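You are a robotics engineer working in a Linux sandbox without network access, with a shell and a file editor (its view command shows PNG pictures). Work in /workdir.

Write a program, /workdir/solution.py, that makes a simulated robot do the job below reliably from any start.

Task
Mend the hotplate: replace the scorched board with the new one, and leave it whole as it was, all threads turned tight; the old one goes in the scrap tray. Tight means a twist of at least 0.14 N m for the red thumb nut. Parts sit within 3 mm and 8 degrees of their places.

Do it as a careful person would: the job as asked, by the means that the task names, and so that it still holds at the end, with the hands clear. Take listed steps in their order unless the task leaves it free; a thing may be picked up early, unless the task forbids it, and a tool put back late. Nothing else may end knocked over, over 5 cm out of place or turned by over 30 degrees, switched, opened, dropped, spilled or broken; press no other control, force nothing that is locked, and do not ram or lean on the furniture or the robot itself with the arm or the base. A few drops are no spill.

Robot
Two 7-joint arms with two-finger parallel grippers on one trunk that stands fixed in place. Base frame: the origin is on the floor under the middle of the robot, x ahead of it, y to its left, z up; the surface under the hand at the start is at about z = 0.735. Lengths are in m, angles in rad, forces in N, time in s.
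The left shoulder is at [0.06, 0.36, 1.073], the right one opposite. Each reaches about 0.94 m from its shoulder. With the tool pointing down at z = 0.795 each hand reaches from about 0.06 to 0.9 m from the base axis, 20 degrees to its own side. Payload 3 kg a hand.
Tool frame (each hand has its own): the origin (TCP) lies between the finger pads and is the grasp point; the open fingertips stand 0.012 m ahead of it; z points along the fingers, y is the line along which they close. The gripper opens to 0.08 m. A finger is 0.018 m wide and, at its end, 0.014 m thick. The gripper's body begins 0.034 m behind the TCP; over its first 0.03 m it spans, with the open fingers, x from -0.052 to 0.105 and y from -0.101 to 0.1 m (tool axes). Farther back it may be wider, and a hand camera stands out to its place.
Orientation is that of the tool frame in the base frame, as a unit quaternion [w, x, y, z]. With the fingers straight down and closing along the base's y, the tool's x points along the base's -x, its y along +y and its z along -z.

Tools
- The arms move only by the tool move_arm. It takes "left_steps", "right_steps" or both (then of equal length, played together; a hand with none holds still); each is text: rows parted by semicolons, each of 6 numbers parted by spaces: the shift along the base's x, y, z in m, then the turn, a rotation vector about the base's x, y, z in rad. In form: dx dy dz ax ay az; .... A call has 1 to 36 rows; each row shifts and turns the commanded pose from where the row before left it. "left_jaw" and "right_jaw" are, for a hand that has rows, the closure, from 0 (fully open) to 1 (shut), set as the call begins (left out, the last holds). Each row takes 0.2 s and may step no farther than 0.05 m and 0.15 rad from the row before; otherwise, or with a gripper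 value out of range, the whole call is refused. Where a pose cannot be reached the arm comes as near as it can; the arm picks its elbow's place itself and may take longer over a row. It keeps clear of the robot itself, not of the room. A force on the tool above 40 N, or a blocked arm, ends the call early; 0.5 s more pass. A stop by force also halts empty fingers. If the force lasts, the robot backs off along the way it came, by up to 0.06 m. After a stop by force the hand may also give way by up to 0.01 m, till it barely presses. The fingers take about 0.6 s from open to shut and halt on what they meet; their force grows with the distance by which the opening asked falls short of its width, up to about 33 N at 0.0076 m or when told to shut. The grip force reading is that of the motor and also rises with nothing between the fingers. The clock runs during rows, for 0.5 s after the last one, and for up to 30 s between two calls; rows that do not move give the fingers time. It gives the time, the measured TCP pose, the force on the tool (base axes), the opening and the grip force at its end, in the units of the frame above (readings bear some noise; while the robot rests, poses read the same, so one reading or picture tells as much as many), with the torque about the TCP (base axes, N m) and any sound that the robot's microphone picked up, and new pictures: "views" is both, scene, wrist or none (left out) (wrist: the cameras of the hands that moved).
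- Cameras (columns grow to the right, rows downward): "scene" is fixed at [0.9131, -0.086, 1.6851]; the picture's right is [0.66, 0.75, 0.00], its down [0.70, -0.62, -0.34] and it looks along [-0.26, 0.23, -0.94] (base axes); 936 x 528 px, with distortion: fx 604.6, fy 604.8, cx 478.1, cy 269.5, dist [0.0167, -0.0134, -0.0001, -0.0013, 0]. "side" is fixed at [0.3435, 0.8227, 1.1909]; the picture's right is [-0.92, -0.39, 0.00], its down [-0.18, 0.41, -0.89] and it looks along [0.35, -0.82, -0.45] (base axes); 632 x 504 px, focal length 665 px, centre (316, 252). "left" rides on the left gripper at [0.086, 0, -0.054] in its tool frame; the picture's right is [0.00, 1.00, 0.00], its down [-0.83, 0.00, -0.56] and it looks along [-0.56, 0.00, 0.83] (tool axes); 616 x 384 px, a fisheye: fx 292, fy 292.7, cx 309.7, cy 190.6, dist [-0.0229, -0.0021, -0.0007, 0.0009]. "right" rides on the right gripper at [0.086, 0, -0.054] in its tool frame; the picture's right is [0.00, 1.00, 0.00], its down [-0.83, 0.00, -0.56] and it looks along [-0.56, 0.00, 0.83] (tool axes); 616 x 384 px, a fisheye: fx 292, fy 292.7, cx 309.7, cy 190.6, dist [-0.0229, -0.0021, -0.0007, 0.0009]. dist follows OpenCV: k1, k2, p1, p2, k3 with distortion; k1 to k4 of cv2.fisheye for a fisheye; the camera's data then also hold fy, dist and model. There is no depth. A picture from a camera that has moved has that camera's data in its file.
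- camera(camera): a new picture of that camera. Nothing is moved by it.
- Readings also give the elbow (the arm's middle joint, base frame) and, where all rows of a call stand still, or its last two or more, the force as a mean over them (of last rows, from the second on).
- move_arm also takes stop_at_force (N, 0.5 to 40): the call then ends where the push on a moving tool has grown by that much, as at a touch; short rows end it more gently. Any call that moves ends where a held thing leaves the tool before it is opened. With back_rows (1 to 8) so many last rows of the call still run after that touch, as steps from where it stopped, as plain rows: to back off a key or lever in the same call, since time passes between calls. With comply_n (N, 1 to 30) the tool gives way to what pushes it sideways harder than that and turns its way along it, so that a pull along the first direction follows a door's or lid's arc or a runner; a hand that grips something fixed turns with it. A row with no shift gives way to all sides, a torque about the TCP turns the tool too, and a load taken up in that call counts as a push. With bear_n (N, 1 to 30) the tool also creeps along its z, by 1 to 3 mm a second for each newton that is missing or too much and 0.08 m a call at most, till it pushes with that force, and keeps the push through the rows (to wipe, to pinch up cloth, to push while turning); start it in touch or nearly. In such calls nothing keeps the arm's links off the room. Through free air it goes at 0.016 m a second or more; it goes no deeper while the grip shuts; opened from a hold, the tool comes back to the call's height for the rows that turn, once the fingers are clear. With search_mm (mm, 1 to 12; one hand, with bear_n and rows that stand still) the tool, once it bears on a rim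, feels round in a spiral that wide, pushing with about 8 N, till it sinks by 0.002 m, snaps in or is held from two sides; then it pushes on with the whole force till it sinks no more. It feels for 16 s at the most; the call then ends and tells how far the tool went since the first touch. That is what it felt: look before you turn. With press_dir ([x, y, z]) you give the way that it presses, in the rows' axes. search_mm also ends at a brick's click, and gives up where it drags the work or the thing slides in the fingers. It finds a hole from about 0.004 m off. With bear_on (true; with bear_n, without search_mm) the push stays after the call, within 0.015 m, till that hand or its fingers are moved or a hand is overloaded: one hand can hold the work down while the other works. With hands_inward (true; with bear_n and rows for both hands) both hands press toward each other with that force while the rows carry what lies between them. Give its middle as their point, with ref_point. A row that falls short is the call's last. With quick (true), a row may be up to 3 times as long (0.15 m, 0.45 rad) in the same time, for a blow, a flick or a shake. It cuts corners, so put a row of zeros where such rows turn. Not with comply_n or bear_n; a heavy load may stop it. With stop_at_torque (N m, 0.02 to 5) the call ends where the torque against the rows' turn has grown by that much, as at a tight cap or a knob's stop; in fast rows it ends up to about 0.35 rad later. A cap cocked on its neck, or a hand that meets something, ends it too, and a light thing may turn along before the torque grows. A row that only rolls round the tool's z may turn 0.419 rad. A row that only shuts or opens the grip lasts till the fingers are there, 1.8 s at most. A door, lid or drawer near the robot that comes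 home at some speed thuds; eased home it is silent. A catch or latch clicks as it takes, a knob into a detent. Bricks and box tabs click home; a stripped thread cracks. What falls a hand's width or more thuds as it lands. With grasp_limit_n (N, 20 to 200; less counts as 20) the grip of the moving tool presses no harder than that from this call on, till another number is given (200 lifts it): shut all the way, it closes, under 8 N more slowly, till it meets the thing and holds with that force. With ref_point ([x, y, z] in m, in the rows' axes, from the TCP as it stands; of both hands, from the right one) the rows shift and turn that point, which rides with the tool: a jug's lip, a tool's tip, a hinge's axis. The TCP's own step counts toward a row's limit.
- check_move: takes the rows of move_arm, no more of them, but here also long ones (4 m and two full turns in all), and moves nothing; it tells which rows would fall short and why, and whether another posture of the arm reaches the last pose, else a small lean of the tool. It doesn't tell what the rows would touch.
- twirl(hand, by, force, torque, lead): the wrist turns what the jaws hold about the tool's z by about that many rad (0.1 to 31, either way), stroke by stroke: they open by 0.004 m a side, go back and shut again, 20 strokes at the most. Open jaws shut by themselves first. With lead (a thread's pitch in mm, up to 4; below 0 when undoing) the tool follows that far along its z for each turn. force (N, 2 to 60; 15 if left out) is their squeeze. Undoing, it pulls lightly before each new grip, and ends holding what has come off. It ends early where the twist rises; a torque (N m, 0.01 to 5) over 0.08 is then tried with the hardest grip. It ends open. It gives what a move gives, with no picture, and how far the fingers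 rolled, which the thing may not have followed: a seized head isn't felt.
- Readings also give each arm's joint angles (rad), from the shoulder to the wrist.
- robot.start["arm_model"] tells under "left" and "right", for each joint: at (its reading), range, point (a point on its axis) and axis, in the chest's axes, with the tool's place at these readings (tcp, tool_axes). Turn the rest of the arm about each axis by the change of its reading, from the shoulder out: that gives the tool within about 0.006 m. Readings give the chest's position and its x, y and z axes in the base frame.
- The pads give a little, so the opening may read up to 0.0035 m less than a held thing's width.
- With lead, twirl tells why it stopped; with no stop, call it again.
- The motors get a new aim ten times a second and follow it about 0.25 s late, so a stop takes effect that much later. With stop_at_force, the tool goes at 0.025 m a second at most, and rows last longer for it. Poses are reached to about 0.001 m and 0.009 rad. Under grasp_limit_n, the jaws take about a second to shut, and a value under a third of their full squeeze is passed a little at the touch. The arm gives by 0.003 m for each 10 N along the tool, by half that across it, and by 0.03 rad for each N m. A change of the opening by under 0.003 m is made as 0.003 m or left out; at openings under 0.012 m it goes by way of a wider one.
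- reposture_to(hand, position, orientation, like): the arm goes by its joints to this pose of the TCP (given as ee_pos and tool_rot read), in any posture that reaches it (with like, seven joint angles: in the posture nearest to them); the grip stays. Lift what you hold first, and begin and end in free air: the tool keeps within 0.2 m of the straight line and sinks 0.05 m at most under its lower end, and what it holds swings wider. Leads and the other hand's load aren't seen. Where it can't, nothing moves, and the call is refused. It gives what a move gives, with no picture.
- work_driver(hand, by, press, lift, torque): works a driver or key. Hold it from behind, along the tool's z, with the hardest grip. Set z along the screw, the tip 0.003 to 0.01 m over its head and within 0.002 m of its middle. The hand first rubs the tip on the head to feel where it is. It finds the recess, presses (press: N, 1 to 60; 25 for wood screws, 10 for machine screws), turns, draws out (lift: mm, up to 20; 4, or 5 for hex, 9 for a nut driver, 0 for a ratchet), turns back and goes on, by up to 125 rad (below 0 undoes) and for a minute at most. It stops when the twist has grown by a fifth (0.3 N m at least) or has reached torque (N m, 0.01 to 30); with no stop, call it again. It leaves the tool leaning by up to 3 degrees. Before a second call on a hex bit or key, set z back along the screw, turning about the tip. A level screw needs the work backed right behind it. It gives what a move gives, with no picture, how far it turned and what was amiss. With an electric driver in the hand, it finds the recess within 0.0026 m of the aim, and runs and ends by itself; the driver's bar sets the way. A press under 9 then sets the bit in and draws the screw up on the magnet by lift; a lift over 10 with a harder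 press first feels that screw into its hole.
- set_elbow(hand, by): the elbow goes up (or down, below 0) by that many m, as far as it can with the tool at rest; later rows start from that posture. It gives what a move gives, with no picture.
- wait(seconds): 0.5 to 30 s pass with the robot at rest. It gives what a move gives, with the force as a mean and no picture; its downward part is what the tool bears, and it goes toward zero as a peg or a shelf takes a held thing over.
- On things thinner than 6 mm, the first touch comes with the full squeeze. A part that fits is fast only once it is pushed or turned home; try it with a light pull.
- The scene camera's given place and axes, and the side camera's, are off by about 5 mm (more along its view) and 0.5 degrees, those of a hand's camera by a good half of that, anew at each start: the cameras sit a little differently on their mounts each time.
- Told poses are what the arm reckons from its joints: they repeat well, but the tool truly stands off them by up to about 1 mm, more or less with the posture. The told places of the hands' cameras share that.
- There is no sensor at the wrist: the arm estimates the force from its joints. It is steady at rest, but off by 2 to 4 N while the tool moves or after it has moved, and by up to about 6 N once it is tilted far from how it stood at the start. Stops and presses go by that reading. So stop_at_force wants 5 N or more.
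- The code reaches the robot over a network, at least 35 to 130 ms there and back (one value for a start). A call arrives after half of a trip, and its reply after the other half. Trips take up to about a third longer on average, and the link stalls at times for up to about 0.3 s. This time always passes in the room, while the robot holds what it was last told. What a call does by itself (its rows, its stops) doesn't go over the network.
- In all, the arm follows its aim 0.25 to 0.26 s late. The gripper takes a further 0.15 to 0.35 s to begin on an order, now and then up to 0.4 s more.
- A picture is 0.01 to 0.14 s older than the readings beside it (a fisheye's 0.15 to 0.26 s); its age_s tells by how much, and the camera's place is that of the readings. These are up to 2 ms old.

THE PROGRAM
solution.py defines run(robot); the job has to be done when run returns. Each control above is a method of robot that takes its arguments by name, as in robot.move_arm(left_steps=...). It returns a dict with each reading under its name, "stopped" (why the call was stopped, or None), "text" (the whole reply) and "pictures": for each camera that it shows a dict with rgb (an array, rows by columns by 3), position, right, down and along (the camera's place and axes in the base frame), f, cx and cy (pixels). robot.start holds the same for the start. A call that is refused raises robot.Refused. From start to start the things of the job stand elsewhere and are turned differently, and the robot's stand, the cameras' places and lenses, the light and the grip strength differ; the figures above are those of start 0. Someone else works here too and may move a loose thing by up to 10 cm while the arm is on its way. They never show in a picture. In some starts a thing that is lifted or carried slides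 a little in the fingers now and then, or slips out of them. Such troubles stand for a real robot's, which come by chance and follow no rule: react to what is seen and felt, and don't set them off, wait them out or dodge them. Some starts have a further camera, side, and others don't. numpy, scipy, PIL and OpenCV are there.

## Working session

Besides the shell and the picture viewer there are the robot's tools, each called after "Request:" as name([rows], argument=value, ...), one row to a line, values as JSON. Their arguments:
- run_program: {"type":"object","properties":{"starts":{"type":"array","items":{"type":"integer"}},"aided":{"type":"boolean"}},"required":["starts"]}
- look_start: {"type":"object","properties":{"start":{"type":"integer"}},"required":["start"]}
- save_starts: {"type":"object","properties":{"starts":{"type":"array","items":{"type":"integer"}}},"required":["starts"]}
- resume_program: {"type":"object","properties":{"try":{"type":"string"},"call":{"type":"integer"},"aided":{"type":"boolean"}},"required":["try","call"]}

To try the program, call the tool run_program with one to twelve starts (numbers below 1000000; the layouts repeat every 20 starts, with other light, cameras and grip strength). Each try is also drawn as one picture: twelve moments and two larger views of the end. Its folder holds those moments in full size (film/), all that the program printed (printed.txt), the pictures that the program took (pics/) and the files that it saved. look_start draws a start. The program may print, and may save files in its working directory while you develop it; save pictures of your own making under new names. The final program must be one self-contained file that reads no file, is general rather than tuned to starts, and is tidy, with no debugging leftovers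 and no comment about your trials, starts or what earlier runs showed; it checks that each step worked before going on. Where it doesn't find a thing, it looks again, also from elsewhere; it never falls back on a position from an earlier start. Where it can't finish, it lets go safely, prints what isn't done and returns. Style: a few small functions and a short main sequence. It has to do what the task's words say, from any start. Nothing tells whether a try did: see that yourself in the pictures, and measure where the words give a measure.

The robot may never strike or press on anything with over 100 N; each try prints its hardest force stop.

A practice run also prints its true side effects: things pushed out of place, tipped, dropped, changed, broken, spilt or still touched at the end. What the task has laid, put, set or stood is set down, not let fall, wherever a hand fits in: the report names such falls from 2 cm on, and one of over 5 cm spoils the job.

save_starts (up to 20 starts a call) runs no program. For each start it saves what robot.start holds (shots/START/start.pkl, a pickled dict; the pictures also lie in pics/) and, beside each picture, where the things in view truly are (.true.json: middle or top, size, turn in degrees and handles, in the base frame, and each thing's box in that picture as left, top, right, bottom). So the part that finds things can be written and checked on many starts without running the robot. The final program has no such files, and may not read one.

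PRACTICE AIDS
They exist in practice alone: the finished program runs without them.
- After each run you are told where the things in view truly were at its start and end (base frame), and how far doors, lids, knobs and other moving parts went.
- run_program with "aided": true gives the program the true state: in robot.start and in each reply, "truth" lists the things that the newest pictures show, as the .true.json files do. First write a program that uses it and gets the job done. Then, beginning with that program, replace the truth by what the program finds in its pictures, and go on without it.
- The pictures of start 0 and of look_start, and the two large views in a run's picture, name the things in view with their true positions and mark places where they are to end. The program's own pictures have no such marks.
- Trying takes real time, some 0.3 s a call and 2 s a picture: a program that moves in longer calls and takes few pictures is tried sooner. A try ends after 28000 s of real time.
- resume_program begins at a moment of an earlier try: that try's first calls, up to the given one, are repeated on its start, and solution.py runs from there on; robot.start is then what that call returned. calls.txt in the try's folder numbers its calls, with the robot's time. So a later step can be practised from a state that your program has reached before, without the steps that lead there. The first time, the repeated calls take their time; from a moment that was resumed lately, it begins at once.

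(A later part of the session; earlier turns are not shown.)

```bash
cd /workdir; cat src/f_job.py; cat dev/x_sensor.py dev/wrap.py dev/build.py
```

```text
# ---------------------------------------------------------------- the job

@dataclass(eq=False)
class Thing:
    name: str
    outline: np.ndarray
    period: float  # it looks the same when turned by this much; 0 if it is round
    hold: float = 0.0  # height of the TCP over its foot in a grasp
    width: float = 0.0  # where it is grasped
    gape: float = 0.0  # opening with which the fingers pass it
    seat: np.ndarray = None  # its pose in the hotplate
    proud: float = 0.0  # how far over its seat it rests till it is screwed or pressed home
    seated: bool = False
    twist: float = 0.0  # turn of the fingers about a round thing, to miss what lies beside it
    pose: np.ndarray = None
    held: np.ndarray = None  # its pose in the hand
    spot: np.ndarray = None  # its place on the table


def offset(centre, z=0.0):
    return np.array([centre.real, centre.imag, z, 0.0]) / 1000


FULL = 2 * np.pi
PITCH = 0.8  # of the studs, mm
CELL = 0.0015  # of the table's map
NUDGES = 1.2 * np.array([0, -1, 1, 1j, -1j, -1 - 1j, -1 + 1j, 1 + 1j, 1 - 1j, 2, -2])


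class Repair:
    def __init__(self, robot):
        self.left, self.right = Hand(robot, "left"), Hand(robot, "right")
        self.base, self.tray = Thing("hotplate", None, FULL), Thing("scrap tray", TRAY, np.pi)
        self.sensor = Thing("heat sensor", SENSOR, 0, 0.014, 0.024, 0.036, offset(0j, 54), 0.0012)
        self.nuts = [Thing(f"thumb nut {k + 1}", NUT, 0, 0.0145, 0.022, 0.033, offset(post, 43), 0.0044)
                     for k, post in enumerate(POSTS)]
        self.coil = Thing("heating coil", COIL, FULL, 0.0205, 0.034, 0.048, offset(0j, 36))
        self.duct = Thing("air duct", DUCT, np.pi, 0.0215, 0.032, 0.0365, offset(40 - 52j, 9.6))
        self.old, self.new = (Thing(name, BOARD, FULL, 0.023, 0.024, 0.034, offset(40 - 52j, 8))
                              for name in ("scorched board", "new board"))
        self.covers = [self.sensor, *self.nuts, self.coil, self.duct]
        self.things = [self.base, self.tray, self.old, self.new, *self.covers]
        for part in (self.old, *self.covers):
            part.seated = True

    # ------------------------------------------------------------ finding things

    def base_outline(self):
        return joined(FITTINGS, *(placed(NUT, post, 43) if nut.seated else placed(STUD, post)
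                                  for nut, post in zip(self.nuts, POSTS)))

    def place_base(self, pose):
        self.base.pose = pose
        for part in self.things:
            if part.seated:
                part.pose = compose(pose, part.seat)

    def measure(self, hand, thing, near):
        """The thing's pose if it lies near the given one. Seen from opposite sides, camera errors cancel."""
        z = max(TRAVEL + 0.3 * extent(thing.outline), near[2] + 0.06)
        views = hand.look_round(near, z, 0, (0.95, 0.95 - np.pi))
        pose, score = search(views, thing.outline, near, 0.008, 0.15 * bool(thing.period), 0.002, (-0.005, 0, 0.005))
        if score > 0.42 and pose[2] > TABLE - 0.004:
            return at_height(pose, near[2]) if abs(pose[2] - near[2]) < 0.0025 else at_height(pose, max(pose[2], TABLE))

    def seek(self, hand, thing):
        """Looks round for a thing that is not where it was: on the table, on top of things, farther off."""
        taken = [other.pose for other in self.things
                 if other is not thing and other.outline is thing.outline and other.pose is not None]
        gap = min(0.0015 + extent(thing.outline) / 20, 0.005)
        for reach, top in ((0.12, 0), (0.12, 0.05), (0.24, 0)):
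            views = hand.look_round(thing.pose, 0.88 + reach, reach - 0.06, (1.4, -0.7, -2.8))
            guess, _ = search(views, thing.outline, at_height(thing.pose, TABLE), reach, thing.period / 2, gap,
                              np.arange(0, top + gap, 2.5 * gap), taken)
            pose = self.measure(hand, thing, at_height(guess, guess[2] if guess[2] > TABLE + 0.004 else TABLE))
            if pose is not None:
                return pose
            taken.append(guess)
        raise Trouble(f"cannot find the {thing.name}")

    def locate(self, hand, thing):
        pose = self.measure(hand, thing, thing.pose)
        thing.pose = self.seek(hand, thing) if pose is None else pose

    def locate_base(self):
        self.base.outline = self.base_outline()
        self.locate(self.left, self.base)
        self.place_base(at_height(self.base.pose, TABLE))

    def find_hotplate(self):
        whole = joined(self.base_outline(), placed(WINDING, 0j, 36))
        for x, y in ((0.53, 0.15), (0.65, 0.3), (0.6, -0.05), (0.42, 0.2)):
            views = [self.left.look_from(x, y, 1.05)]
            coil, _ = search(views, WINDING, np.array([x + 0.15, y, TABLE + 0.036, 0]), 0.35, 0, 0.005)
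            pose, score = search(views, whole, at_height(coil, TABLE), 0.006, np.pi, 0.003)
            if score > 0.45:
                return self.place_base(pose)
        raise Trouble("cannot find the hotplate")

    def survey(self):
        """Finds the hotplate, the tray and the new board, and maps where the table is bare."""
        self.right.rest()
        self.find_hotplate()
        x, y = self.base.pose[:2]
        self.left.calibrate(min(x, 0.72), y + 0.27)
        views = [self.left.look_from(x - 0.12, y + dy, 0.98) for dy in (0.33, 0.08, -0.17)]
        self.cells = lattice((x, y + 0.05), (0.22, 0.5), CELL, TABLE)
        self.bare = bare_table(views, self.cells)
        self.locate_base()
        self.home = self.base.pose
        for thing in (self.tray, self.new):
            thing.pose, score = max((search([view], thing.outline, np.r_[x, view.origin[1], TABLE, 0], 0.22,
                                            thing.period / 2, 0.007, taken=[self.old.pose]) for view in views[::2]),
                                    key=lambda fit: fit[1])
            if score < 0.45:
                thing.pose = self.seek(self.left, thing)

    # ------------------------------------------------------------ room on the table

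    def footprint(self, thing, pose):
        outline = HOUSING if thing is self.base else thing.outline
        corners = (outline[:, :2] @ about_z(pose[3])[:2, :2].T + pose[:2] - self.cells[0, 0, :2]) / CELL
        hull = cv2.convexHull(np.int32(np.round(corners[:, ::-1])))
        return cv2.fillConvexPoly(np.zeros(self.bare.shape, np.uint8), hull, 1)

    def clearance(self, part):
        """For each cell of the map, the distance to anything that is in the part's way."""
        free = self.bare.copy()
        for other in self.things:
            for pose in (None if other.seated else other.pose, other.spot):
                if other is not part and pose is not None:
                    free[self.footprint(other, pose) > 0] = False
        return ndimage.distance_transform_edt(np.pad(free, 1))[1:-1, 1:-1].astype(np.float32) * CELL

    def reserve(self, part):
        """Chooses a bare spot beside the hotplate where the part and the fingers fit and the hands reach."""
        base, clear = self.base.pose, self.clearance(part)
        hands = [self.left, self.right] if part is self.old else [self.left]
        allowed = (apart(self.cells, base) > 0.155) & np.all([hand.reaches(self.cells) for hand in hands], 0)
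        away = apart(self.cells, base + [-0.05, 0.25, 0, 0])
        room = 0.002 if part in (self.coil, self.old) else 0.021
        options = []
        for yaw in base[3] + np.linspace(-np.pi, np.pi, 16 if part.period else 1, endpoint=False):
            shape = self.footprint(part, np.r_[self.cells[70, 70], yaw])[:141, :141]
            spare = cv2.erode(clear, shape, borderValue=0) - room
            cost = away - 8 * np.minimum(spare, 0.012) + 0.01 * abs(yaw - base[3])
            cost[~allowed | (spare < 0)] = np.inf
            options.append((cost.min(), *self.cells.reshape(-1, 3)[cost.argmin()], yaw))
        if min(options)[0] < np.inf:
            part.spot = np.array(min(options)[1:])
        elif part.spot is None:
            raise Trouble(f"no room on the table for the {part.name}")

    def drag(self, shift):
        """Slides the whole hotplate along the table by the coil's hub."""
        self.grasp(self.left, self.coil)
        self.left.go(self.left.aim + np.r_[shift[:2], 0, 0], 0.002, force=20)
        self.release(self.left)
        self.place_base(self.base.pose + np.r_[shift[:2], 0, 0])
        self.locate_base()

    def make_room(self):
        """Pulls the hotplate closer if a nut is out of reach, and chooses a spot for each part."""
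        hand = self.left
        far = max((nut.pose for nut in self.nuts), key=lambda pose: apart(pose, hand.shoulder))
        if not hand.reaches(far):
            self.drag((hand.shoulder - far[:2]) * (1 - (REACH - 0.002) / apart(far, hand.shoulder)))
        if max(apart(nut.pose, hand.shoulder) for nut in self.nuts) > REACH + 0.005:
            raise Trouble("a thumb nut is out of reach")
        relayed = [] if hand.reaches(self.tray.pose) or self.right.reaches(self.old.pose) else [self.old]
        for part in (self.coil, *relayed, self.duct, self.sensor, *self.nuts):
            self.reserve(part)

    # ------------------------------------------------------------ handling parts

    def tool_yaw(self, thing, pose):
        """Square to the thing, and with the camera on the side away from the hotplate's tall parts."""
        base = self.base.pose
        facing = np.arctan2(*(base - pose)[1::-1]) if apart(base, pose) > 0.1 else base[3]
        return facing + (wrap(pose[3] - facing, thing.period) if thing.period else thing.twist)

    def straddle(self, hand, part):
        """Brings the open fingers down on both sides of a part."""
        self.locate(hand, part)
        hand.travel(np.r_[part.pose[:2], TRAVEL, self.tool_yaw(part, part.pose)], part.gape)
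        if not hand.descend(part.pose[2] + part.hold, 0.004):
            part.twist = wrap(part.twist + 0.8, np.pi)
            raise Trouble(f"something is in the way at the {part.name}")

    def take_hold(self, hand, part):
        """Notes how the part sits in the fingers, which have centred and squared it."""
        if not hand.holds(part):
            hand.grip(part.gape)
            part.pose = self.seek(hand, part)
            raise Trouble(f"the fingers missed the {part.name}")
        hand.load, part.twist = part, 0.0
        part.held = compose(inverse(hand.pose), part.pose) * [1, 0, 1, 0]

    def grasp(self, hand, part):
        self.straddle(hand, part)
        hand.grip(0)
        self.take_hold(hand, part)

    def lower(self, hand, goal, start=TRAVEL):
        """Lowers the held part onto `goal` and tells how far above it the part came to rest."""
        tool = compose(np.r_[goal[:3], self.tool_yaw(hand.load, goal)], inverse(hand.load.held))
        hand.travel(at_height(tool, start))
        if start < tool[2] + 0.025 or hand.descend(tool[2] + 0.022, 0.005):
            hand.descend(tool[2] - 0.005, 0.0012)
        return hand.pose[2] - tool[2]

    def release(self, hand):
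        part, hand.load = hand.load, None
        part.pose = compose(hand.pose, part.held)
        hand.grip(part.gape)
        hand.rise(0.03, 0.01)

    def set_down(self, hand, goal):
        part = hand.load
        self.lower(hand, goal)
        self.release(hand)
        part.pose[2] = goal[2]

    def let_go(self):
        """Sets down whatever is held; notes where a part that slipped out will have come down."""
        for hand in (self.left, self.right):
            part = hand.load
            if part and not hand.holds(part):
                part.pose, hand.load = at_height(compose(hand.pose, part.held), TABLE), None
            elif part and part.seated:
                self.release(hand)
            elif part:
                self.set_down(hand, part.pose if part.spot is None else part.spot)

    # ------------------------------------------------------------ taking apart

    def turn(self, nut, way, **options):
        """Twirls a nut down (1) or up (-1) its stud for a while; gives why it stopped and how far it rolled."""
        stopped, rolled = self.left.twirl(by=31 * way, lead=PITCH * way, **options)
        rise = np.clip(nut.pose[2] - way * rolled / FULL * PITCH / 1000 - TABLE - nut.seat[2], 0, 0.005)
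        nut.pose = at_height(self.left.pose, TABLE + nut.seat[2] + rise)
        return stopped, rolled

    def unscrew(self, nut):
        hand = self.left
        for _ in range(6):
            self.straddle(hand, nut)
            if "come off" in self.turn(nut, -1)[0]:
                nut.pose[2] = hand.pose[2] - nut.hold - 0.001
                return self.take_hold(hand, nut)
        raise Trouble(f"the {nut.name} does not come off")

    def pull_off(self, cap):
        hand = self.left
        self.grasp(hand, cap)
        for step in (0.0005, 0.005, 0.002):
            hand.rise(0.005, step)
            if hand.heard("pop"):
                return
            hand.rise(-0.005, 0.002)
        raise Trouble(f"the {cap.name} does not come off")

    def take_out(self, hand, part):
        if part.seated and hand is self.left:
            self.locate_base()
        if part.seated and part in self.nuts:
            self.unscrew(part)
        elif part.seated and part is self.sensor:
            self.pull_off(part)
        else:
            self.grasp(hand, part)
        part.seated = False
        hand.rise(0.025, 0.005)

    def park(self, part):
        self.reserve(part)
        self.take_out(self.left, part)
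        self.set_down(self.left, part.spot)
        self.locate(self.left, part)
        if apart(part.pose, self.base.pose) < 0.12:
            raise Trouble(f"the {part.name} still lies in the hotplate")

    def scrap(self):
        """The old board goes to the tray: with the right hand if the tray is far, by way of the table if need be."""
        board = self.old
        hand = self.left if self.left.reaches(self.tray.pose) else self.right
        if hand is self.right:
            if not hand.reaches(board.pose):
                self.park(board)
            self.left.rest()
            hand.calibrate(self.tray.pose[0] - 0.08, self.tray.pose[1])
        self.locate(hand, self.tray)
        self.take_out(hand, board)
        goals = [compose(at_height(self.tray.pose, TABLE) + [0, 0, 0, turn], offset(-20 - 4j, 4)) for turn in (0, np.pi)]
        self.set_down(hand, min(goals, key=lambda goal: apart(goal, hand.shoulder)))
        self.locate(hand, board)
        self.locate(hand, self.tray)
        if apart(compose(board.pose, offset(20 + 4j)), self.tray.pose) > 0.02 or board.pose[2] > TABLE + 0.008:
            raise Trouble("the scorched board does not lie in the tray")
        board.spot = None
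        self.right.rest()

    # ------------------------------------------------------------ putting together

    def insert(self, part):
        """Takes up a part and feels it into its seat, as far as it goes without force."""
        hand, start = self.left, TRAVEL
        self.locate_base()
        self.grasp(hand, part)
        for nudge in NUDGES:
            height = self.lower(hand, compose(self.base.pose, part.seat + offset(nudge)), start)
            if abs(height - part.proud) < 0.002:
                return
            start = hand.pose[2] + 0.004
        raise Trouble(f"the {part.name} does not go into its place")

    def tighten(self, nut):
        hand, total = self.left, 0.0
        hand.load, nut.seated, nut.pose = None, True, compose(hand.pose, nut.held)
        for _ in range(6):
            stopped, rolled = self.turn(nut, 1, torque=0.22 if total < 45 else 0.17)
            total += rolled
            if "torque asked for" in stopped and total > 25:
                return
            self.straddle(hand, nut)
        raise Trouble(f"the {nut.name} does not get tight")

    def press_home(self, cap):
        for force in (20, 27, 34):
            self.left.rise(-0.016, 0.001, force)
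            if self.left.heard("snap"):
                return
        raise Trouble(f"the {cap.name} does not snap in")

    def put_in(self, part):
        if part.seated:
            self.park(part)
        self.insert(part)
        if part in self.nuts:
            self.tighten(part)
        else:
            if part is self.sensor:
                self.press_home(part)
            self.release(self.left)
        part.seated = True
        self.locate_base()
        seat = part.pose
        self.locate(self.left, part)
        if apart(part.pose, seat) > 0.0024 or part.pose[2] > seat[2] + 0.002 or abs(part.pose[3] - seat[3]) > 0.08:
            raise Trouble(f"the {part.name} does not sit in its place")

    def slide_back(self):
        if apart(self.base.pose, self.home) > 0.025:
            self.drag(self.home - self.base.pose)

    def rest(self):
        self.left.rest()
        self.right.rest()

    def persist(self, step, *part):
        """Tries a step a few times, each time with empty hands. Gives what went wrong in the end, or None."""
        for _ in range(4):
            try:
                self.let_go()
                return step(*part)
            except (Trouble, self.left.robot.Refused) as error:
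                trouble = error
        return trouble


def run(robot):
    job = Repair(robot)
    steps = [("look the table over", job.survey), ("make room", job.make_room),
             *((f"take off the {part.name}", job.park, part) for part in job.covers),
             ("put the scorched board in the scrap tray", job.scrap),
             *((f"fit the {part.name}", job.put_in, part) for part in (job.new, *job.covers[::-1])),
             ("leave the hotplate where it stood", job.slide_back)]
    for done, (name, *step) in enumerate(steps):
        if trouble := job.persist(*step):
            print(f"Could not {name}: {trouble}. Not done: " + "; ".join(each[0] for each in steps[done:]))
            break
    job.persist(job.rest)
def _run(robot):
    job = Repair(robot); s = job.sensor
    for step in ((job.survey,), (job.make_room,), (job.park, s)):
        if t := job.persist(*step): print('FAIL', t); return
    _log('seek test'); s.pose = s.pose + [0.05, -0.06, 0, 0]
    for step in ((job.put_in, s), (job.park, s), (job.put_in, s), (job.slide_back,), (job.rest,)):
        if t := job.persist(*step): print('FAIL', t); return


# ======== development logging (not part of the final program)
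import sys, time, pickle, traceback, functools, os
np.set_printoptions(suppress=True, linewidth=220)
LOG = {}
def _f(p): return '(%.1f %.1f %.1f %.1f)' % (*(np.asarray(p[:3]) * 1e3), np.degrees(p[3]))
def _log(*a): print(*a, file=LOG['f']); LOG['f'].flush()
def _truth(reply):
    t = reply.get('truth') or []
    return t['things'] if isinstance(t, dict) else t
def _tp(t):
    off = {'heating coil': (-0.0115, 0), 'new board': (-0.02, -0.004), 'scorched board': (-0.02, -0.004), 'hotplate': (-0.03, 0)}.get(t['name'], (0, 0))
    y = np.radians(t['yaw']); return np.r_[np.array(t['centre'][:2]) + about_z(y)[:2, :2] @ off, t['foot_top_z'][0], y]
def _kind(o):
    for n, m in (('red thumb nut', NUT), ('heat sensor', SENSOR), ('heating coil', COIL), ('air duct', DUCT), ('board', BOARD), ('scrap tray', TRAY), ('stud', STUD), ('winding', WINDING)):
        if o is m: return n
    return 'hotplate'
class Proxy:
    def __init__(s, robot): s.r = robot; s.start = robot.start; s.Refused = robot.Refused; s.n = 0
    def __getattr__(s, name):
        def call(**kw):
            s.n += 1
            try: r = getattr(s.r, name)(**kw)
            except s.Refused as e: _log('   REFUSED', name, e); raise
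            if name == 'camera':
                LOG['truth'] = _truth(r); h = getattr(LOG['job'], kw['camera'], None); LOG['pic'] = s.n; r['pictures'][kw['camera']]['n'] = s.n
                pickle.dump(dict(pic=r['pictures'][kw['camera']], truth=LOG['truth'], pose=h.pose, mount=h.mount, opening=h.opening, load=h.load and h.load.name), open(f'v{s.n}.pkl', 'wb'))
            elif name == 'twirl' or r.get('stopped') or r.get('heard') or 'stop_at_force' in kw:
                k = 'right' if 'right_steps' in kw else 'left'
                st = str(r.get('stopped') or ''); st = 'F@' + st.split()[3] if 'changed by as much' in st else st[:90]
                _log(f'     #{s.n} {name[:5]} p{np.round(np.array(r[k + "_ee_pos"]) * 1e3, 1)} F{r[k + "_wrist_force"]} op{r[k + "_opening"]}', r.get('fingers rolled', ''), r.get('heard', ''), st)
            if 'time' in r: LOG['t'] = r['time']
            return r
        return call
_search = search
def search(views, outline, pose, reach, *a, **kw):
    p, sc = _search(views, outline, pose, reach, *a, **kw); k = _kind(outline); extra = ''
    T = [t for t in LOG.get('truth', []) if t['name'] == k or (k == 'board' and t['name'] in ('new board', 'scorched board'))]
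    if T:
        t = min(T, key=lambda t: apart(_tp(t), p)); d = p - _tp(t); d[3] = wrap(d[3], np.pi) if k not in ('red thumb nut', 'heat sensor') else 0
        extra = 'err' + _f(d) + (f' tilt{t["tilt"]}' if t['tilt'] else '')
    _log(f'    v{",".join(str(v.picture["n"]) for v in views)} {k} r{reach} s{sc:.2f}', _f(p), 'd' + _f(p - pose), extra)
    return p, sc
_calibrate = calibrate
def calibrate(*a):
    m = _calibrate(*a); _log('    mount', np.round(m[0] * 1e3, 2), m[1], round(m[2] * 1e3, 3)); return m
def _traced(name, depth):
    f = getattr(Repair, name)
    def g(self, *a):
        LOG['job'] = self
        if depth == 0: _log(f'== {name}', *[x.name for x in a if isinstance(x, Thing)], f't{LOG.get("t", 0):.0f} call {LOG["p"].n} real {time.time() - LOG["t0"]:.0f}')
        try: r = f(self, *a)
        except Trouble as e:
            if not getattr(e, 'seen', 0): _log(f'  !! TROUBLE in {name}: {e}'); e.seen = 1
            raise
        if name == 'lower': _log(f'   lower -> {r * 1e3:.1f}')
        if name == 'take_hold': _log('   held', _f(a[1].held))
        if name == 'reserve': _log('   spot', a[0].name, _f(a[0].spot))
        return r
    setattr(Repair, name, g)
for _n in ('survey', 'make_room', 'park', 'scrap', 'put_in', 'slide_back'): _traced(_n, 0)
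for _n in ('lower', 'take_hold', 'reserve', 'let_go'): _traced(_n, 1)
_run = run
def run(robot):
    LOG['f'] = open('log.txt', 'w'); LOG['t0'] = time.time(); LOG['p'] = Proxy(robot)
    try: _run(LOG['p'])
    except Exception: _log(traceback.format_exc()); print('CRASH', traceback.format_exc()[-300:])
    _log('end', LOG.get('t'), 'real', time.time() - LOG['t0'])
_persist = Repair.persist
RESUME = None
def persist(self, step, *part):
    LOG['k'] = LOG.get('k', -1) + 1; LOG['job'] = self
    if RESUME:
        if LOG['k'] < RESUME['k']: return
        if LOG['k'] == RESUME['k']:
            for t, d in zip(self.things, RESUME['things']): vars(t).update({k: d[k] for k in ('seated', 'pose', 'spot')})
            self.left.mount, self.right.mount = RESUME['mounts']; self.bare = RESUME['bare']; self.home = RESUME.get('home', self.base.pose)
            self.cells = RESUME['cells'][0] + np.stack(np.broadcast_arrays(*np.ogrid[:self.bare.shape[0], :self.bare.shape[1]], 0), -1) * 0.0015
    if hasattr(self, 'home'):
        pickle.dump(dict(k=LOG['k'], home=self.home, things=[{k: v for k, v in vars(t).items() if k != 'outline'} for t in self.things], cells=(self.cells[0, 0], self.cells.shape), bare=self.bare, mounts=(self.left.mount, self.right.mount)), open(f'state{LOG["p"].n}.pkl', 'wb'))
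    return _persist(self, step, *part)
Repair.persist = persist
import glob,sys,zlib,base64
s=''.join(open(f).read() for f in sorted(glob.glob('/workdir/src/*.py')))
if sys.argv[1]=='dev': s+=open('/workdir/dev/wrap.py').read()
for f in sys.argv[2:]:
    if f.endswith('.pkl'): s+='\nimport zlib,base64\nRESUME=pickle.loads(zlib.decompress(base64.b64decode(%r)))\n'%base64.b64encode(zlib.compress(open(f,'rb').read()))
    else: s+='\n'+open(f).read()
open('/workdir/solution.py','w').write(s); compile(s,'solution.py','exec'); print(len(s.split('\n')),'lines')
```

Request:
run_program(starts=[34,32,37,38,39], aided=true)

```text
start 34: the program ran to its end; ended at 296 s after 213 calls; force stops 0; side effects: ic sensor is still touched; picture: runs/016_start34/film.png
truly, at the start (base frame, m): hotplate middle [0.746, 0.247, 0.766], turned -93.0 degrees; new board middle [0.709, 0.483, 0.745], turned 58.0 degrees; air duct middle [0.693, 0.24, 0.756], turned -93.0 degrees; heating coil middle [0.747, 0.266, 0.78], turned -93.0 degrees; heat sensor middle [0.748, 0.277, 0.796], turned -93.0 degrees; red thumb nut middle [0.743, 0.195, 0.784], turned -93.0 degrees; red thumb nut middle [0.821, 0.314, 0.784], turned -93.0 degrees; red thumb nut middle [0.679, 0.322, 0.784], turned -93.0 degrees; scorched board middle [0.696, 0.22, 0.753], turned -93.0 degrees; scrap top [0.719, -0.045, 0.739], turned -61.0 degrees; scrap tray middle [0.719, -0.045, 0.746], turned -61.0 degrees; timer knob middle [0.665, -0.326, 0.747], turned -90.0 degrees
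truly, at the end (base frame, m): hotplate middle [0.746, 0.25, 0.766], turned -93.0 degrees; new board middle [0.709, 0.483, 0.745], turned 58.0 degrees; air duct middle [0.694, 0.243, 0.756], turned -93.0 degrees; heating coil middle [0.747, 0.269, 0.78], turned -93.0 degrees; heat sensor middle [0.748, 0.28, 0.796], turned -93.0 degrees; red thumb nut middle [0.744, 0.198, 0.784], turned -93.0 degrees; red thumb nut middle [0.821, 0.317, 0.784], turned -93.0 degrees; red thumb nut middle [0.679, 0.325, 0.784], turned -93.0 degrees; scorched board middle [0.697, 0.223, 0.753], turned -93.0 degrees; scrap top [0.719, -0.045, 0.739], turned -61.0 degrees; black clip lead middle [1.019, 0.242, 0.752]; red clip lead middle [1.017, 0.228, 0.75]; soldering gun plug middle [0.868, 0.025, 0.773], turned -99.0 degrees; power strip switch middle [0.9, 0.02, 0.765], turned to 12.0 degrees (shut -12.0, open 12.0); red multimeter probe middle [1.02, 0.165, 0.739], turned 70.0 degrees; soldering gun cord middle [0.929, 0.029, 0.758]
truly, parts that move: power strip switch turns from -12 (shut) to 12 (open) degrees: 12 at the start, 12 to 12 on the way, 12 at the end; long nose pliers handle turns from 0 (shut) to 32 (open) degrees: 0 at the start, 0 to 0 on the way, 0 at the end
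FAIL the heat sensor does not come off

start 32: the program ran to its end; ended at 297 s after 214 calls; force stops 0; side effects: ic sensor is still touched; picture: runs/016_start32/film.png
truly, at the start (base frame, m): hotplate middle [0.597, 0.019, 0.766], turned -95.0 degrees; new board middle [0.631, 0.254, 0.745], turned 18.0 degrees; air duct middle [0.544, 0.013, 0.756], turned -95.0 degrees; heating coil middle [0.598, 0.037, 0.78], turned -95.0 degrees; heat sensor middle [0.599, 0.049, 0.796], turned -95.0 degrees; red thumb nut middle [0.592, -0.033, 0.784], turned -95.0 degrees; red thumb nut middle [0.673, 0.084, 0.784], turned -95.0 degrees; red thumb nut middle [0.531, 0.095, 0.784], turned -95.0 degrees; scorched board middle [0.546, -0.007, 0.753], turned -95.0 degrees; scrap top [0.636, -0.3, 0.739], turned -80.0 degrees; scrap tray middle [0.636, -0.3, 0.746], turned -80.0 degrees; soldering gun plug middle [0.768, -0.175, 0.773], turned -99.0 degrees; timer knob middle [0.565, -0.526, 0.747], turned -90.0 degrees; white gear middle [0.645, -0.525, 0.745], turned -90.0 degrees; power strip switch middle [0.799, -0.18, 0.765], turned to 12.0 degrees (shut -12.0, open 12.0); black box capacitor middle [0.535, 0.52, 0.751], turned -90.0 degrees
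truly, at the end (base frame, m): hotplate middle [0.598, 0.021, 0.766], turned -95.0 degrees; new board middle [0.631, 0.254, 0.745], turned 18.0 degrees; air duct middle [0.545, 0.015, 0.756], turned -95.0 degrees; heating coil middle [0.599, 0.04, 0.78], turned -95.0 degrees; heat sensor middle [0.6, 0.051, 0.796], turned -95.0 degrees; red thumb nut middle [0.594, -0.031, 0.784], turned -95.0 degrees; red thumb nut middle [0.674, 0.086, 0.784], turned -95.0 degrees; red thumb nut middle [0.533, 0.098, 0.784], turned -95.0 degrees; scorched board middle [0.547, -0.005, 0.753], turned -95.0 degrees; scrap top [0.636, -0.3, 0.739], turned -80.0 degrees; soldering gun plug middle [0.768, -0.175, 0.773], turned -99.0 degrees; power strip switch middle [0.799, -0.18, 0.765], turned to 12.0 degrees (shut -12.0, open 12.0); timer knob middle [0.565, -0.526, 0.747], turned -90.0 degrees; contact block middle [0.532, -0.595, 0.753], turned -90.0 degrees; soldering gun cord middle [0.829, -0.171, 0.758]; red clip lead middle [0.917, 0.028, 0.75]
truly, parts that move: power strip switch turns from -12 (shut) to 12 (open) degrees: 12 at the start, 12 to 12 on the way, 12 at the end
FAIL the heat sensor does not come off

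start 37: the program ran to its end; ended at 294 s after 214 calls; force stops 0; side effects: ic sensor is still touched; picture: runs/016_start37/film.png
truly, at the start (base frame, m): hotplate middle [0.633, 0.112, 0.766], turned -92.0 degrees; new board middle [0.591, 0.349, 0.745], turned -82.0 degrees; air duct middle [0.581, 0.104, 0.756], turned -92.0 degrees; heating coil middle [0.633, 0.13, 0.78], turned -92.0 degrees; heat sensor middle [0.634, 0.142, 0.796], turned -92.0 degrees; red thumb nut middle [0.631, 0.06, 0.784], turned -92.0 degrees; red thumb nut middle [0.706, 0.181, 0.784], turned -92.0 degrees; red thumb nut middle [0.564, 0.185, 0.784], turned -92.0 degrees; scorched board middle [0.584, 0.083, 0.753], turned -92.0 degrees; scrap top [0.586, -0.169, 0.739], turned -118.0 degrees; scrap tray middle [0.586, -0.169, 0.746], turned -118.0 degrees; soldering gun plug middle [0.768, -0.075, 0.773], turned -99.0 degrees; power strip switch middle [0.799, -0.08, 0.765], turned to 12.0 degrees (shut -12.0, open 12.0); soldering gun cord middle [0.829, -0.071, 0.758]; power strip middle [0.847, -0.087, 0.748], turned -99.0 degrees; timer knob middle [0.565, -0.426, 0.747], turned -90.0 degrees
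truly, at the end (base frame, m): hotplate middle [0.631, 0.114, 0.766], turned -92.0 degrees; new board middle [0.591, 0.349, 0.745], turned -82.0 degrees; air duct middle [0.579, 0.105, 0.756], turned -92.0 degrees; heating coil middle [0.632, 0.132, 0.78], turned -92.0 degrees; heat sensor middle [0.632, 0.144, 0.796], turned -91.0 degrees; red thumb nut middle [0.63, 0.062, 0.784], turned -92.0 degrees; red thumb nut middle [0.704, 0.183, 0.784], turned -92.0 degrees; red thumb nut middle [0.562, 0.187, 0.784], turned -92.0 degrees; scorched board middle [0.583, 0.085, 0.753], turned -92.0 degrees; scrap top [0.586, -0.169, 0.739], turned -118.0 degrees; soldering gun plug middle [0.768, -0.075, 0.773], turned -99.0 degrees; power strip switch middle [0.799, -0.08, 0.765], turned to 12.0 degrees (shut -12.0, open 12.0); contact block middle [0.532, -0.495, 0.753], turned -90.0 degrees; red clip lead middle [0.917, 0.128, 0.75]; black clip lead middle [0.919, 0.142, 0.752]; soldering gun cord middle [0.829, -0.071, 0.758]
truly, parts that move: power strip switch turns from -12 (shut) to 12 (open) degrees: 12 at the start, 12 to 12 on the way, 12 at the end
FAIL the heat sensor does not come off

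start 38: the program ran to its end; ended at 316 s after 215 calls; force stops 0; side effects: ic sensor is still touched; picture: runs/016_start38/film.png
truly, at the start (base frame, m): hotplate middle [0.618, 0.026, 0.766], turned -93.0 degrees; new board middle [0.635, 0.33, 0.745], turned 143.0 degrees; air duct middle [0.566, 0.018, 0.756], turned -93.0 degrees; heating coil middle [0.619, 0.044, 0.78], turned -93.0 degrees; heat sensor middle [0.62, 0.056, 0.796], turned -93.0 degrees; red thumb nut middle [0.616, -0.026, 0.784], turned -93.0 degrees; red thumb nut middle [0.693, 0.093, 0.784], turned -93.0 degrees; red thumb nut middle [0.551, 0.1, 0.784], turned -93.0 degrees; scorched board middle [0.569, -0.002, 0.753], turned -93.0 degrees; scrap top [0.6, -0.241, 0.739], turned -100.0 degrees; scrap tray middle [0.6, -0.241, 0.746], turned -100.0 degrees; soldering gun plug middle [0.768, -0.125, 0.773], turned -99.0 degrees; power strip switch middle [0.799, -0.13, 0.765], turned to 12.0 degrees (shut -12.0, open 12.0); timer knob middle [0.565, -0.476, 0.747], turned -90.0 degrees; white gear middle [0.645, -0.475, 0.745], turned -90.0 degrees; soldering gun cord middle [0.829, -0.121, 0.758]
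truly, at the end (base frame, m): hotplate middle [0.622, 0.027, 0.766], turned -93.0 degrees; new board middle [0.635, 0.33, 0.745], turned 143.0 degrees; air duct middle [0.569, 0.02, 0.756], turned -93.0 degrees; heating coil middle [0.623, 0.045, 0.78], turned -93.0 degrees; heat sensor middle [0.623, 0.057, 0.796], turned -94.0 degrees; red thumb nut middle [0.619, -0.025, 0.784], turned -93.0 degrees; red thumb nut middle [0.696, 0.094, 0.784], turned -93.0 degrees; red thumb nut middle [0.555, 0.102, 0.784], turned -93.0 degrees; scorched board middle [0.572, 0.0, 0.753], turned -93.0 degrees; scrap top [0.6, -0.241, 0.739], turned -100.0 degrees; soldering gun plug middle [0.768, -0.125, 0.773], turned -99.0 degrees; power strip switch middle [0.799, -0.13, 0.765], turned to 12.0 degrees (shut -12.0, open 12.0); soldering gun cord middle [0.829, -0.121, 0.758]; contact block middle [0.532, -0.545, 0.753], turned -90.0 degrees; red clip lead middle [0.917, 0.078, 0.75]; power strip middle [0.847, -0.137, 0.748], turned -99.0 degrees
truly, parts that move: power strip switch turns from -12 (shut) to 12 (open) degrees: 12 at the start, 12 to 12 on the way, 12 at the end
FAIL the heat sensor does not come off

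start 39: the program ran to its end; ended at 311 s after 214 calls; force stops 0; side effects: ic sensor is still touched; picture: runs/016_start39/film.png
truly, at the start (base frame, m): hotplate middle [0.632, 0.183, 0.766], turned -88.0 degrees; new board middle [0.703, 0.443, 0.745], turned -44.0 degrees; air duct middle [0.58, 0.172, 0.756], turned -88.0 degrees; heating coil middle [0.631, 0.202, 0.78], turned -88.0 degrees; heat sensor middle [0.631, 0.213, 0.796], turned -88.0 degrees; red thumb nut middle [0.634, 0.131, 0.784], turned -88.0 degrees; red thumb nut middle [0.7, 0.257, 0.784], turned -88.0 degrees; red thumb nut middle [0.558, 0.252, 0.784], turned -88.0 degrees; scorched board middle [0.585, 0.152, 0.753], turned -88.0 degrees; scrap top [0.649, -0.071, 0.739], turned -111.0 degrees; scrap tray middle [0.649, -0.071, 0.746], turned -111.0 degrees; timer knob middle [0.615, -0.326, 0.747], turned -90.0 degrees; soldering gun plug middle [0.818, 0.026, 0.773], turned -99.0 degrees; contact block middle [0.582, -0.395, 0.753], turned -90.0 degrees; white gear middle [0.695, -0.325, 0.745], turned -90.0 degrees; blue gear middle [0.65, -0.388, 0.745], turned -90.0 degrees
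truly, at the end (base frame, m): hotplate middle [0.631, 0.185, 0.766], turned -88.0 degrees; new board middle [0.703, 0.443, 0.745], turned -44.0 degrees; air duct middle [0.579, 0.173, 0.756], turned -88.0 degrees; heating coil middle [0.63, 0.204, 0.78], turned -88.0 degrees; heat sensor middle [0.63, 0.215, 0.796], turned -88.0 degrees; red thumb nut middle [0.633, 0.134, 0.784], turned -88.0 degrees; red thumb nut middle [0.699, 0.259, 0.784], turned -88.0 degrees; red thumb nut middle [0.557, 0.254, 0.784], turned -88.0 degrees; scorched board middle [0.584, 0.154, 0.753], turned -88.0 degrees; scrap top [0.649, -0.071, 0.739], turned -111.0 degrees; soldering gun plug middle [0.818, 0.026, 0.773], turned -99.0 degrees; scrap tray middle [0.649, -0.071, 0.746], turned -111.0 degrees; power strip switch middle [0.85, 0.02, 0.765], turned to 12.0 degrees (shut -12.0, open 12.0); contact block middle [0.582, -0.395, 0.753], turned -90.0 degrees; soldering gun cord middle [0.879, 0.029, 0.758]; switch cam middle [0.59, -0.458, 0.742], turned -90.0 degrees
truly, parts that move: power strip switch turns from -12 (shut) to 12 (open) degrees: 12 at the start, 12 to 12 on the way, 12 at the end
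FAIL the heat sensor does not come off
```

```bash
cd /workdir; head -70 runs/016_start34/log.txt; grep -n "pop" -r runs/016_start3*/log.txt | head; grep -n "pop" runs/015_start34/log.txt; grep -n -A14 "def pull_off" dev/src_v1/f_job.py; grep -n "heard" dev/src_v1/*.py
```

```text
== survey t0 call 0 real 0
    v4 winding r0.35 s0.78 (744.5 279.3 771.0 0.0) d(64.5 129.3 0.0 0.0) 
    v4 hotplate r0.006 s0.71 (745.7 279.1 735.0 -93.4) d(1.3 -0.2 0.0 -93.4) err(-1.8 2.2 0.0 -0.4)
    mount [-0.68  0.51  3.96 -1.92 -3.3   0.72] 354 0.282
    v41,44 hotplate r0.008 s0.73 (747.2 276.5 734.9 -93.5) d(1.5 -2.7 -0.1 -0.1) err(-0.3 -0.5 -0.1 -0.5)
    v32 scrap tray r0.22 s0.44 (972.4 659.0 735.0 -87.2) d(226.6 51.1 0.0 -87.2) 
    v38 scrap tray r0.22 s0.72 (718.6 -46.8 735.0 -60.5) d(-27.2 -154.9 0.0 -60.5) 
    v32 board r0.22 s0.67 (701.4 463.1 735.0 58.0) d(-44.4 -144.8 0.0 58.0) err(-0.4 -0.8 0.0 -0.0)
    v38 board r0.22 s0.36 (963.4 166.1 735.0 -76.9) d(217.6 57.9 0.0 -76.9) err(270.3 -74.1 -8.0 16.1)
== make_room t52 call 44 real 95
   spot heating coil (644.2 583.6 735.0 -116.0)
   spot air duct (785.2 591.1 735.0 -93.5)
   spot heat sensor (812.2 525.1 735.0 -273.5)
   spot thumb nut 1 (792.7 463.6 735.0 -273.5)
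   spot thumb nut 2 (615.7 459.1 735.0 -273.5)
   spot thumb nut 3 (624.7 405.1 735.0 -273.5)
== park heat sensor t52 call 44 real 97
   spot heat sensor (812.2 525.1 735.0 -273.5)
    v47,50 hotplate r0.008 s0.73 (747.3 276.3 734.8 -93.5) d(0.0 -0.2 -0.2 -0.0) err(-0.3 -0.7 -0.2 -0.5)
    v53,56 heat sensor r0.008 s0.77 (747.4 276.5 789.2 -93.5) d(0.1 0.3 0.2 0.0) err(-0.6 -0.5 0.2 0.0)
     #58 move_ p[748.1 276.8 803. ] F[1.4, 0.9, -0.5] op0.0356   
   held (0.5 -0.0 -13.9 0.0)
     #60 move_ p[748.2 277.1 808.6] F[0.7, 0.9, -0.1] op0.0227  pop 
     #63 move_ p[813.  525.2 772.3] F[0.9, 0.6, 1.3] op0.0227   
     #64 move_ p[813.5 526.5 748.5] F[0.7, -0.7, 6.8] op0.0227   
   lower -> -0.4
    v70,73 heat sensor r0.008 s0.77 (812.8 525.7 735.0 -104.5) d(-0.5 -0.3 -0.0 0.0) err(-0.2 -0.3 -0.0 0.0)
seek test
== put_in heat sensor t104 call 73 real 237
    v76,79 hotplate r0.008 s0.72 (747.3 276.4 734.9 -93.4) d(0.0 0.2 -0.1 0.0) err(-0.3 -0.5 -0.1 -0.4)
    v82,85 heat sensor r0.008 s0.22 (854.2 457.9 732.0 -104.5) d(-8.6 -7.8 -3.0 0.0) err(41.2 -68.1 -3.0 0.0)
    v88,91,94 heat sensor r0.12 s0.75 (812.8 526.0 735.0 -104.5) d(-50.0 60.3 0.0 0.0) err(-0.2 0.0 0.0 0.0)
    v97,100 heat sensor r0.008 s0.77 (812.8 525.9 734.6 -104.5) d(-0.0 -0.2 -0.4 0.0) err(-0.2 -0.1 -0.4 0.0)
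     #102 move_ p[813.  525.4 749.3] F[-0.6, -0.2, 0.6] op0.0362   
   held (-0.5 -0.0 -14.3 0.0)
     #106 move_ p[747.3 275.8 824.7] F[0.0, -0.3, -0.8] op0.0227   
     #107 move_ p[747.3 275.9 804.8] F[0.7, 0.9, 0.0] op0.0227   F@20
     #108 move_ p[747.6 275.8 804.8] F[0.6, 0.8, -0.1] op0.0227   F@5
   lower -> 1.5
     #109 move_ p[747.8 276.3 803.7] F[1.4, 1.2, -0.8] op0.0227  snap F@13
    v114,117 hotplate r0.008 s0.73 (747.5 276.4 734.8 -93.4) d(0.2 0.0 -0.2 -0.0) err(-0.1 -0.5 -0.2 -0.4)
    v120,123 heat sensor r0.008 s0.75 (747.3 276.5 789.3 -93.4) d(-0.2 0.0 0.3 0.0) err(-0.7 -0.5 0.3 0.0)
== park heat sensor t176 call 123 real 383
   spot heat sensor (812.2 525.1 735.0 -273.4)
    v126,129 hotplate r0.008 s0.73 (747.5 276.4 734.9 -93.4) d(-0.0 -0.1 -0.1 0.0) err(-0.1 -0.6 -0.1 -0.4)
    v132,135 heat sensor r0.008 s0.76 (747.4 276.6 789.5 -93.4) d(-0.0 0.2 0.5 0.0) err(-0.6 -0.4 0.5 0.0)
     #137 move_ p[747.1 276.3 803.5] F[-0.4, -0.6, 0.0] op0.0362   
   held (0.0 0.0 -14.4 0.0)
  !! TROUBLE in park: the heat sensor does not come off
== park heat sensor t208 call 146 real 441
   spot heat sensor (812.2 525.1 735.0 -273.4)
    v149,152 hotplate r0.008 s0.74 (747.3 277.1 734.9 -93.3) d(-0.2 0.7 -0.1 0.1) err(-0.3 -0.9 -0.1 -0.3)
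    v155,158 heat sensor r0.008 s0.75 (747.2 276.9 789.5 -93.3) d(-0.1 -0.2 0.5 0.0) err(-0.8 -1.1 0.5 0.0)
     #160 move_ p[746.8 276.8 803.2] F[-0.7, 0.6, 0.9] op0.0356   
   held (0.0 0.0 -14.3 -0.0)
  !! TROUBLE in park: the heat sensor does not come off
== park heat sensor t238 call 169 real 494
   spot heat sensor (812.2 525.1 735.0 -273.3)
    v172,175 hotplate r0.008 s0.73 (747.1 277.9 734.7 -93.3) d(-0.2 0.8 -0.3 0.1) err(-0.5 -1.1 -0.3 -0.3)
    v178,181 heat sensor r0.008 s0.76 (747.1 277.9 789.4 -93.3) d(0.1 -0.0 0.4 0.0) err(-0.9 -1.1 0.4 0.0)
     #183 move_ p[747.3 277.4 803.5] F[-0.6, 0.4, 0.8] op0.0362   
   held (-0.1 -0.0 -14.5 0.0)
  !! TROUBLE in park: the heat sensor does not come off
== park heat sensor t268 call 192 real 551
   spot heat sensor (812.2 525.1 735.0 -273.3)
    v195,198 hotplate r0.008 s0.72 (747.3 278.8 734.7 -93.3) d(0.2 0.9 -0.3 -0.0) err(-0.3 -1.2 -0.3 -0.3)
    v201,204 heat sensor r0.008 s0.76 (747.6 278.9 789.4 -93.3) d(0.3 0.1 0.4 0.0) err(-0.4 -1.1 0.4 0.0)
     #206 move_ p[747.5 278.4 802.7] F[-0.6, -0.2, -0.3] op0.0359   
   held (-0.4 -0.0 -13.8 0.0)
  !! TROUBLE in park: the heat sensor does not come off
runs/016_start32/log.txt:23:     #60 move_ p[599.5  49.5 808.2] F[-0.1, 1.5, -1.1] op0.0225  pop 
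runs/016_start34/log.txt:23:     #60 move_ p[748.2 277.1 808.6] F[0.7, 0.9, -0.1] op0.0227  pop 
runs/016_start37/log.txt:23:     #60 move_ p[632.5 141.5 808.5] F[0.5, 1.2, 0.0] op0.0227  pop 
runs/016_start38/log.txt:23:     #60 move_ p[620.6  55.7 808.4] F[-0.9, 0.2, -1.9] op0.0226  pop 
runs/016_start39/log.txt:23:     #60 move_ p[630.7 212.  808.4] F[-0.2, -0.9, -0.3] op0.0227  pop 
24:     #53 move_arm t65 p[747.4 275.7 808.3] F[1.3, 0.7, 0.2] op0.0227  pop 
255:    def pull_off(self, cap):
256-        hand = self.left
257-        self.grasp(hand, cap)
258-        home = hand.aim
259-        for step in (0.0005, 0.005, 0.002):
260-            hand.go(at_height(home, home[2] + 0.005), step)
261-            if "pop" in hand.reply.get("heard", ""):
262-                return
263-            hand.go(home, 0.002)
264-        self.release(hand)
265-        raise Trouble(f"the {cap.name} does not come off")
266-
267-    def take_out(self, part):
268-        hand = self.left
269-        if part.seated:
dev/src_v1/f_job.py:261:            if "pop" in hand.reply.get("heard", ""):
```

```bash
cd /workdir; ls runs/016_start34 | head -20; sed -n 56,64p runs/016_start34/calls.txt | cut -c1-250; sed -n 134,148p runs/016_start34/calls.txt | cut -c1-250; for s in 32 37 38 39; do echo == $s; grep -E "spot|snap|lower|F@" runs/016_start$s/log.txt | head -16; done
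```

```text
calls.txt
film
film.png
log.txt
pics
printed.txt
solution.py
state123.pkl
state44.pkl
state73.pkl
v10.pkl
v100.pkl
v114.pkl
v117.pkl
v120.pkl
v123.pkl
v126.pkl
v129.pkl
v132.pkl
v135.pkl
56 73.1 s camera
57 74.7 s move_arm
58 76.9 s move_arm
59 78.0 s move_arm
60 80.8 s move_arm
61 82.6 s move_arm
62 84.5 s move_arm
63 87.7 s move_arm
64 92.8 s move_arm
134 190.9 s wait
135 190.9 s camera
136 192.5 s move_arm
137 194.7 s move_arm
138 195.8 s move_arm
139 198.6 s move_arm
140 199.8 s move_arm
141 200.8 s move_arm
142 202.0 s move_arm
143 203.1 s move_arm
144 204.3 s move_arm
145 206.3 s move_arm
146 207.7 s move_arm
147 209.7 s move_arm
148 210.9 s wait
== 32
   spot heating coil (545.1 346.1 735.0 -117.2)
   spot air duct (528.6 218.6 735.0 -162.2)
   spot heat sensor (635.1 410.6 735.0 -274.7)
   spot thumb nut 1 (677.1 341.6 735.0 -274.7)
   spot thumb nut 2 (696.6 188.6 735.0 -274.7)
   spot thumb nut 3 (572.1 -181.9 735.0 -274.7)
   spot heat sensor (635.1 410.6 735.0 -274.7)
     #64 move_ p[635.6 410.8 748. ] F[0.4, 0.4, -0.2] op0.0225   F@23
     #65 move_ p[635.5 410.8 748. ] F[0.1, 0.1, 0.5] op0.0225   F@4
   lower -> -0.5
     #108 move_ p[599.3  50.  804.3] F[0.5, 0.2, -0.3] op0.0225   F@22
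     #109 move_ p[599.2  50.  804.3] F[0.6, 0.5, 0.0] op0.0225   F@4
   lower -> 1.4
     #110 move_ p[599.3  50.  802.9] F[1.0, -0.7, -1.6] op0.0225  snap F@11
   spot heat sensor (635.1 410.6 735.0 -274.7)
   spot heat sensor (635.1 410.6 735.0 -274.7)
== 37
   spot heating coil (658.3 474.3 735.0 -69.4)
   spot air duct (527.8 451.8 735.0 -69.4)
   spot heat sensor (508.3 355.8 735.0 -271.9)
   spot thumb nut 1 (670.3 345.3 735.0 -271.9)
   spot thumb nut 2 (514.3 300.3 735.0 -271.9)
   spot thumb nut 3 (533.8 519.3 735.0 -271.9)
   spot heat sensor (508.3 355.8 735.0 -271.9)
     #64 move_ p[508.6 354.7 748.5] F[-1.2, 0.9, 2.8] op0.0227   F@23
     #65 move_ p[508.5 354.7 748.5] F[-0.5, 1.0, 1.3] op0.0227   F@4
   lower -> -0.4
     #108 move_ p[632.4 142.  804.7] F[0.6, -0.1, 1.5] op0.0227   F@22
     #109 move_ p[632.1 142.  804.7] F[0.1, 0.9, 1.6] op0.0227   F@5
   lower -> 1.1
     #110 move_ p[632.4 142.5 803.3] F[0.6, 0.4, 1.4] op0.0227  snap F@12
   spot heat sensor (508.3 355.8 735.0 -271.7)
   spot heat sensor (508.3 355.8 735.0 -271.7)
== 38
   spot heating coil (548.8 250.9 735.0 -115.4)
   spot air duct (529.3 379.9 735.0 -92.9)
   spot heat sensor (580.3 427.9 735.0 -272.9)
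   spot thumb nut 1 (665.8 219.4 735.0 -272.9)
   spot thumb nut 2 (524.8 444.4 735.0 -272.9)
   spot thumb nut 3 (707.8 255.4 735.0 -272.9)
   spot heat sensor (580.3 427.9 735.0 -272.9)
     #64 move_ p[580.6 426.6 747.8] F[-0.9, 0.8, -0.7] op0.0226   F@22
     #65 move_ p[580.6 426.7 747.8] F[-0.8, 0.7, -0.4] op0.0226   F@4
   lower -> -0.4
     #108 move_ p[620.6  55.6 804.6] F[-1.9, 0.1, -0.7] op0.0226   F@21
     #109 move_ p[620.6  55.6 804.6] F[-1.8, 0.3, -0.6] op0.0226   F@4
   lower -> 1.5
     #110 move_ p[620.6  55.5 804.6] F[-2.4, 1.1, 1.2] op0.0226   F@12
     #111 move_ p[620.2  55.7 802.9] F[-1.9, 0.6, -0.2] op0.0226  snap F@15
   spot heat sensor (580.3 427.9 735.0 -272.9)
== 39
   spot heating coil (592.8 521.9 735.0 -110.6)
   spot air duct (612.3 394.4 735.0 -88.1)
   spot heat sensor (553.8 394.4 735.0 -268.1)
   spot thumb nut 1 (667.8 367.4 735.0 -268.1)
   spot thumb nut 2 (670.8 601.4 735.0 -268.1)
   spot thumb nut 3 (712.8 568.4 735.0 -268.1)
   spot heat sensor (553.8 394.4 735.0 -268.1)
     #64 move_ p[554.1 394.6 748.1] F[0.0, -0.1, 1.8] op0.0227   F@22
     #65 move_ p[554.1 394.6 748.1] F[0.4, -0.4, 1.1] op0.0227   F@4
   lower -> -0.5
     #108 move_ p[630.6 212.4 804.5] F[0.2, 0.0, 1.4] op0.0227   F@21
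     #109 move_ p[630.5 212.4 804.5] F[-0.2, -0.1, 0.9] op0.0227   F@5
   lower -> 1.7
     #110 move_ p[630.4 212.6 803.3] F[0.2, -0.3, -0.1] op0.0227  snap F@11
   spot heat sensor (553.8 394.4 735.0 -268.1)
   spot heat sensor (553.8 394.4 735.0 -268.1)
```

```bash
cd /workdir
cat > solution.py <<'E'
import numpy as np
def run(robot):
    def mv(rows, **k):
        r = robot.move_arm(left_steps=';'.join(' '.join(map(str, x)) for x in rows), **k)
        print(np.round(np.array(r['left_ee_pos'])*1e3,1), r['left_wrist_force'], r['left_moment'], r['left_opening'], r.get('heard'), r['stopped'])
        return r
    z = lambda d: [0,0,d,0,0,0]
    mv([z(0)]*3)
    for i in range(5): mv([z(0.001), z(0), z(0), z(0)])
    mv([z(0.005), z(0), z(0), z(0)], views='both')
    mv([z(-0.002)]*5)
    mv([z(0.02), z(0), z(0), z(0)], views='both')
    mv([z(-0.002)]*10)
E
```

```text
(no output)
```

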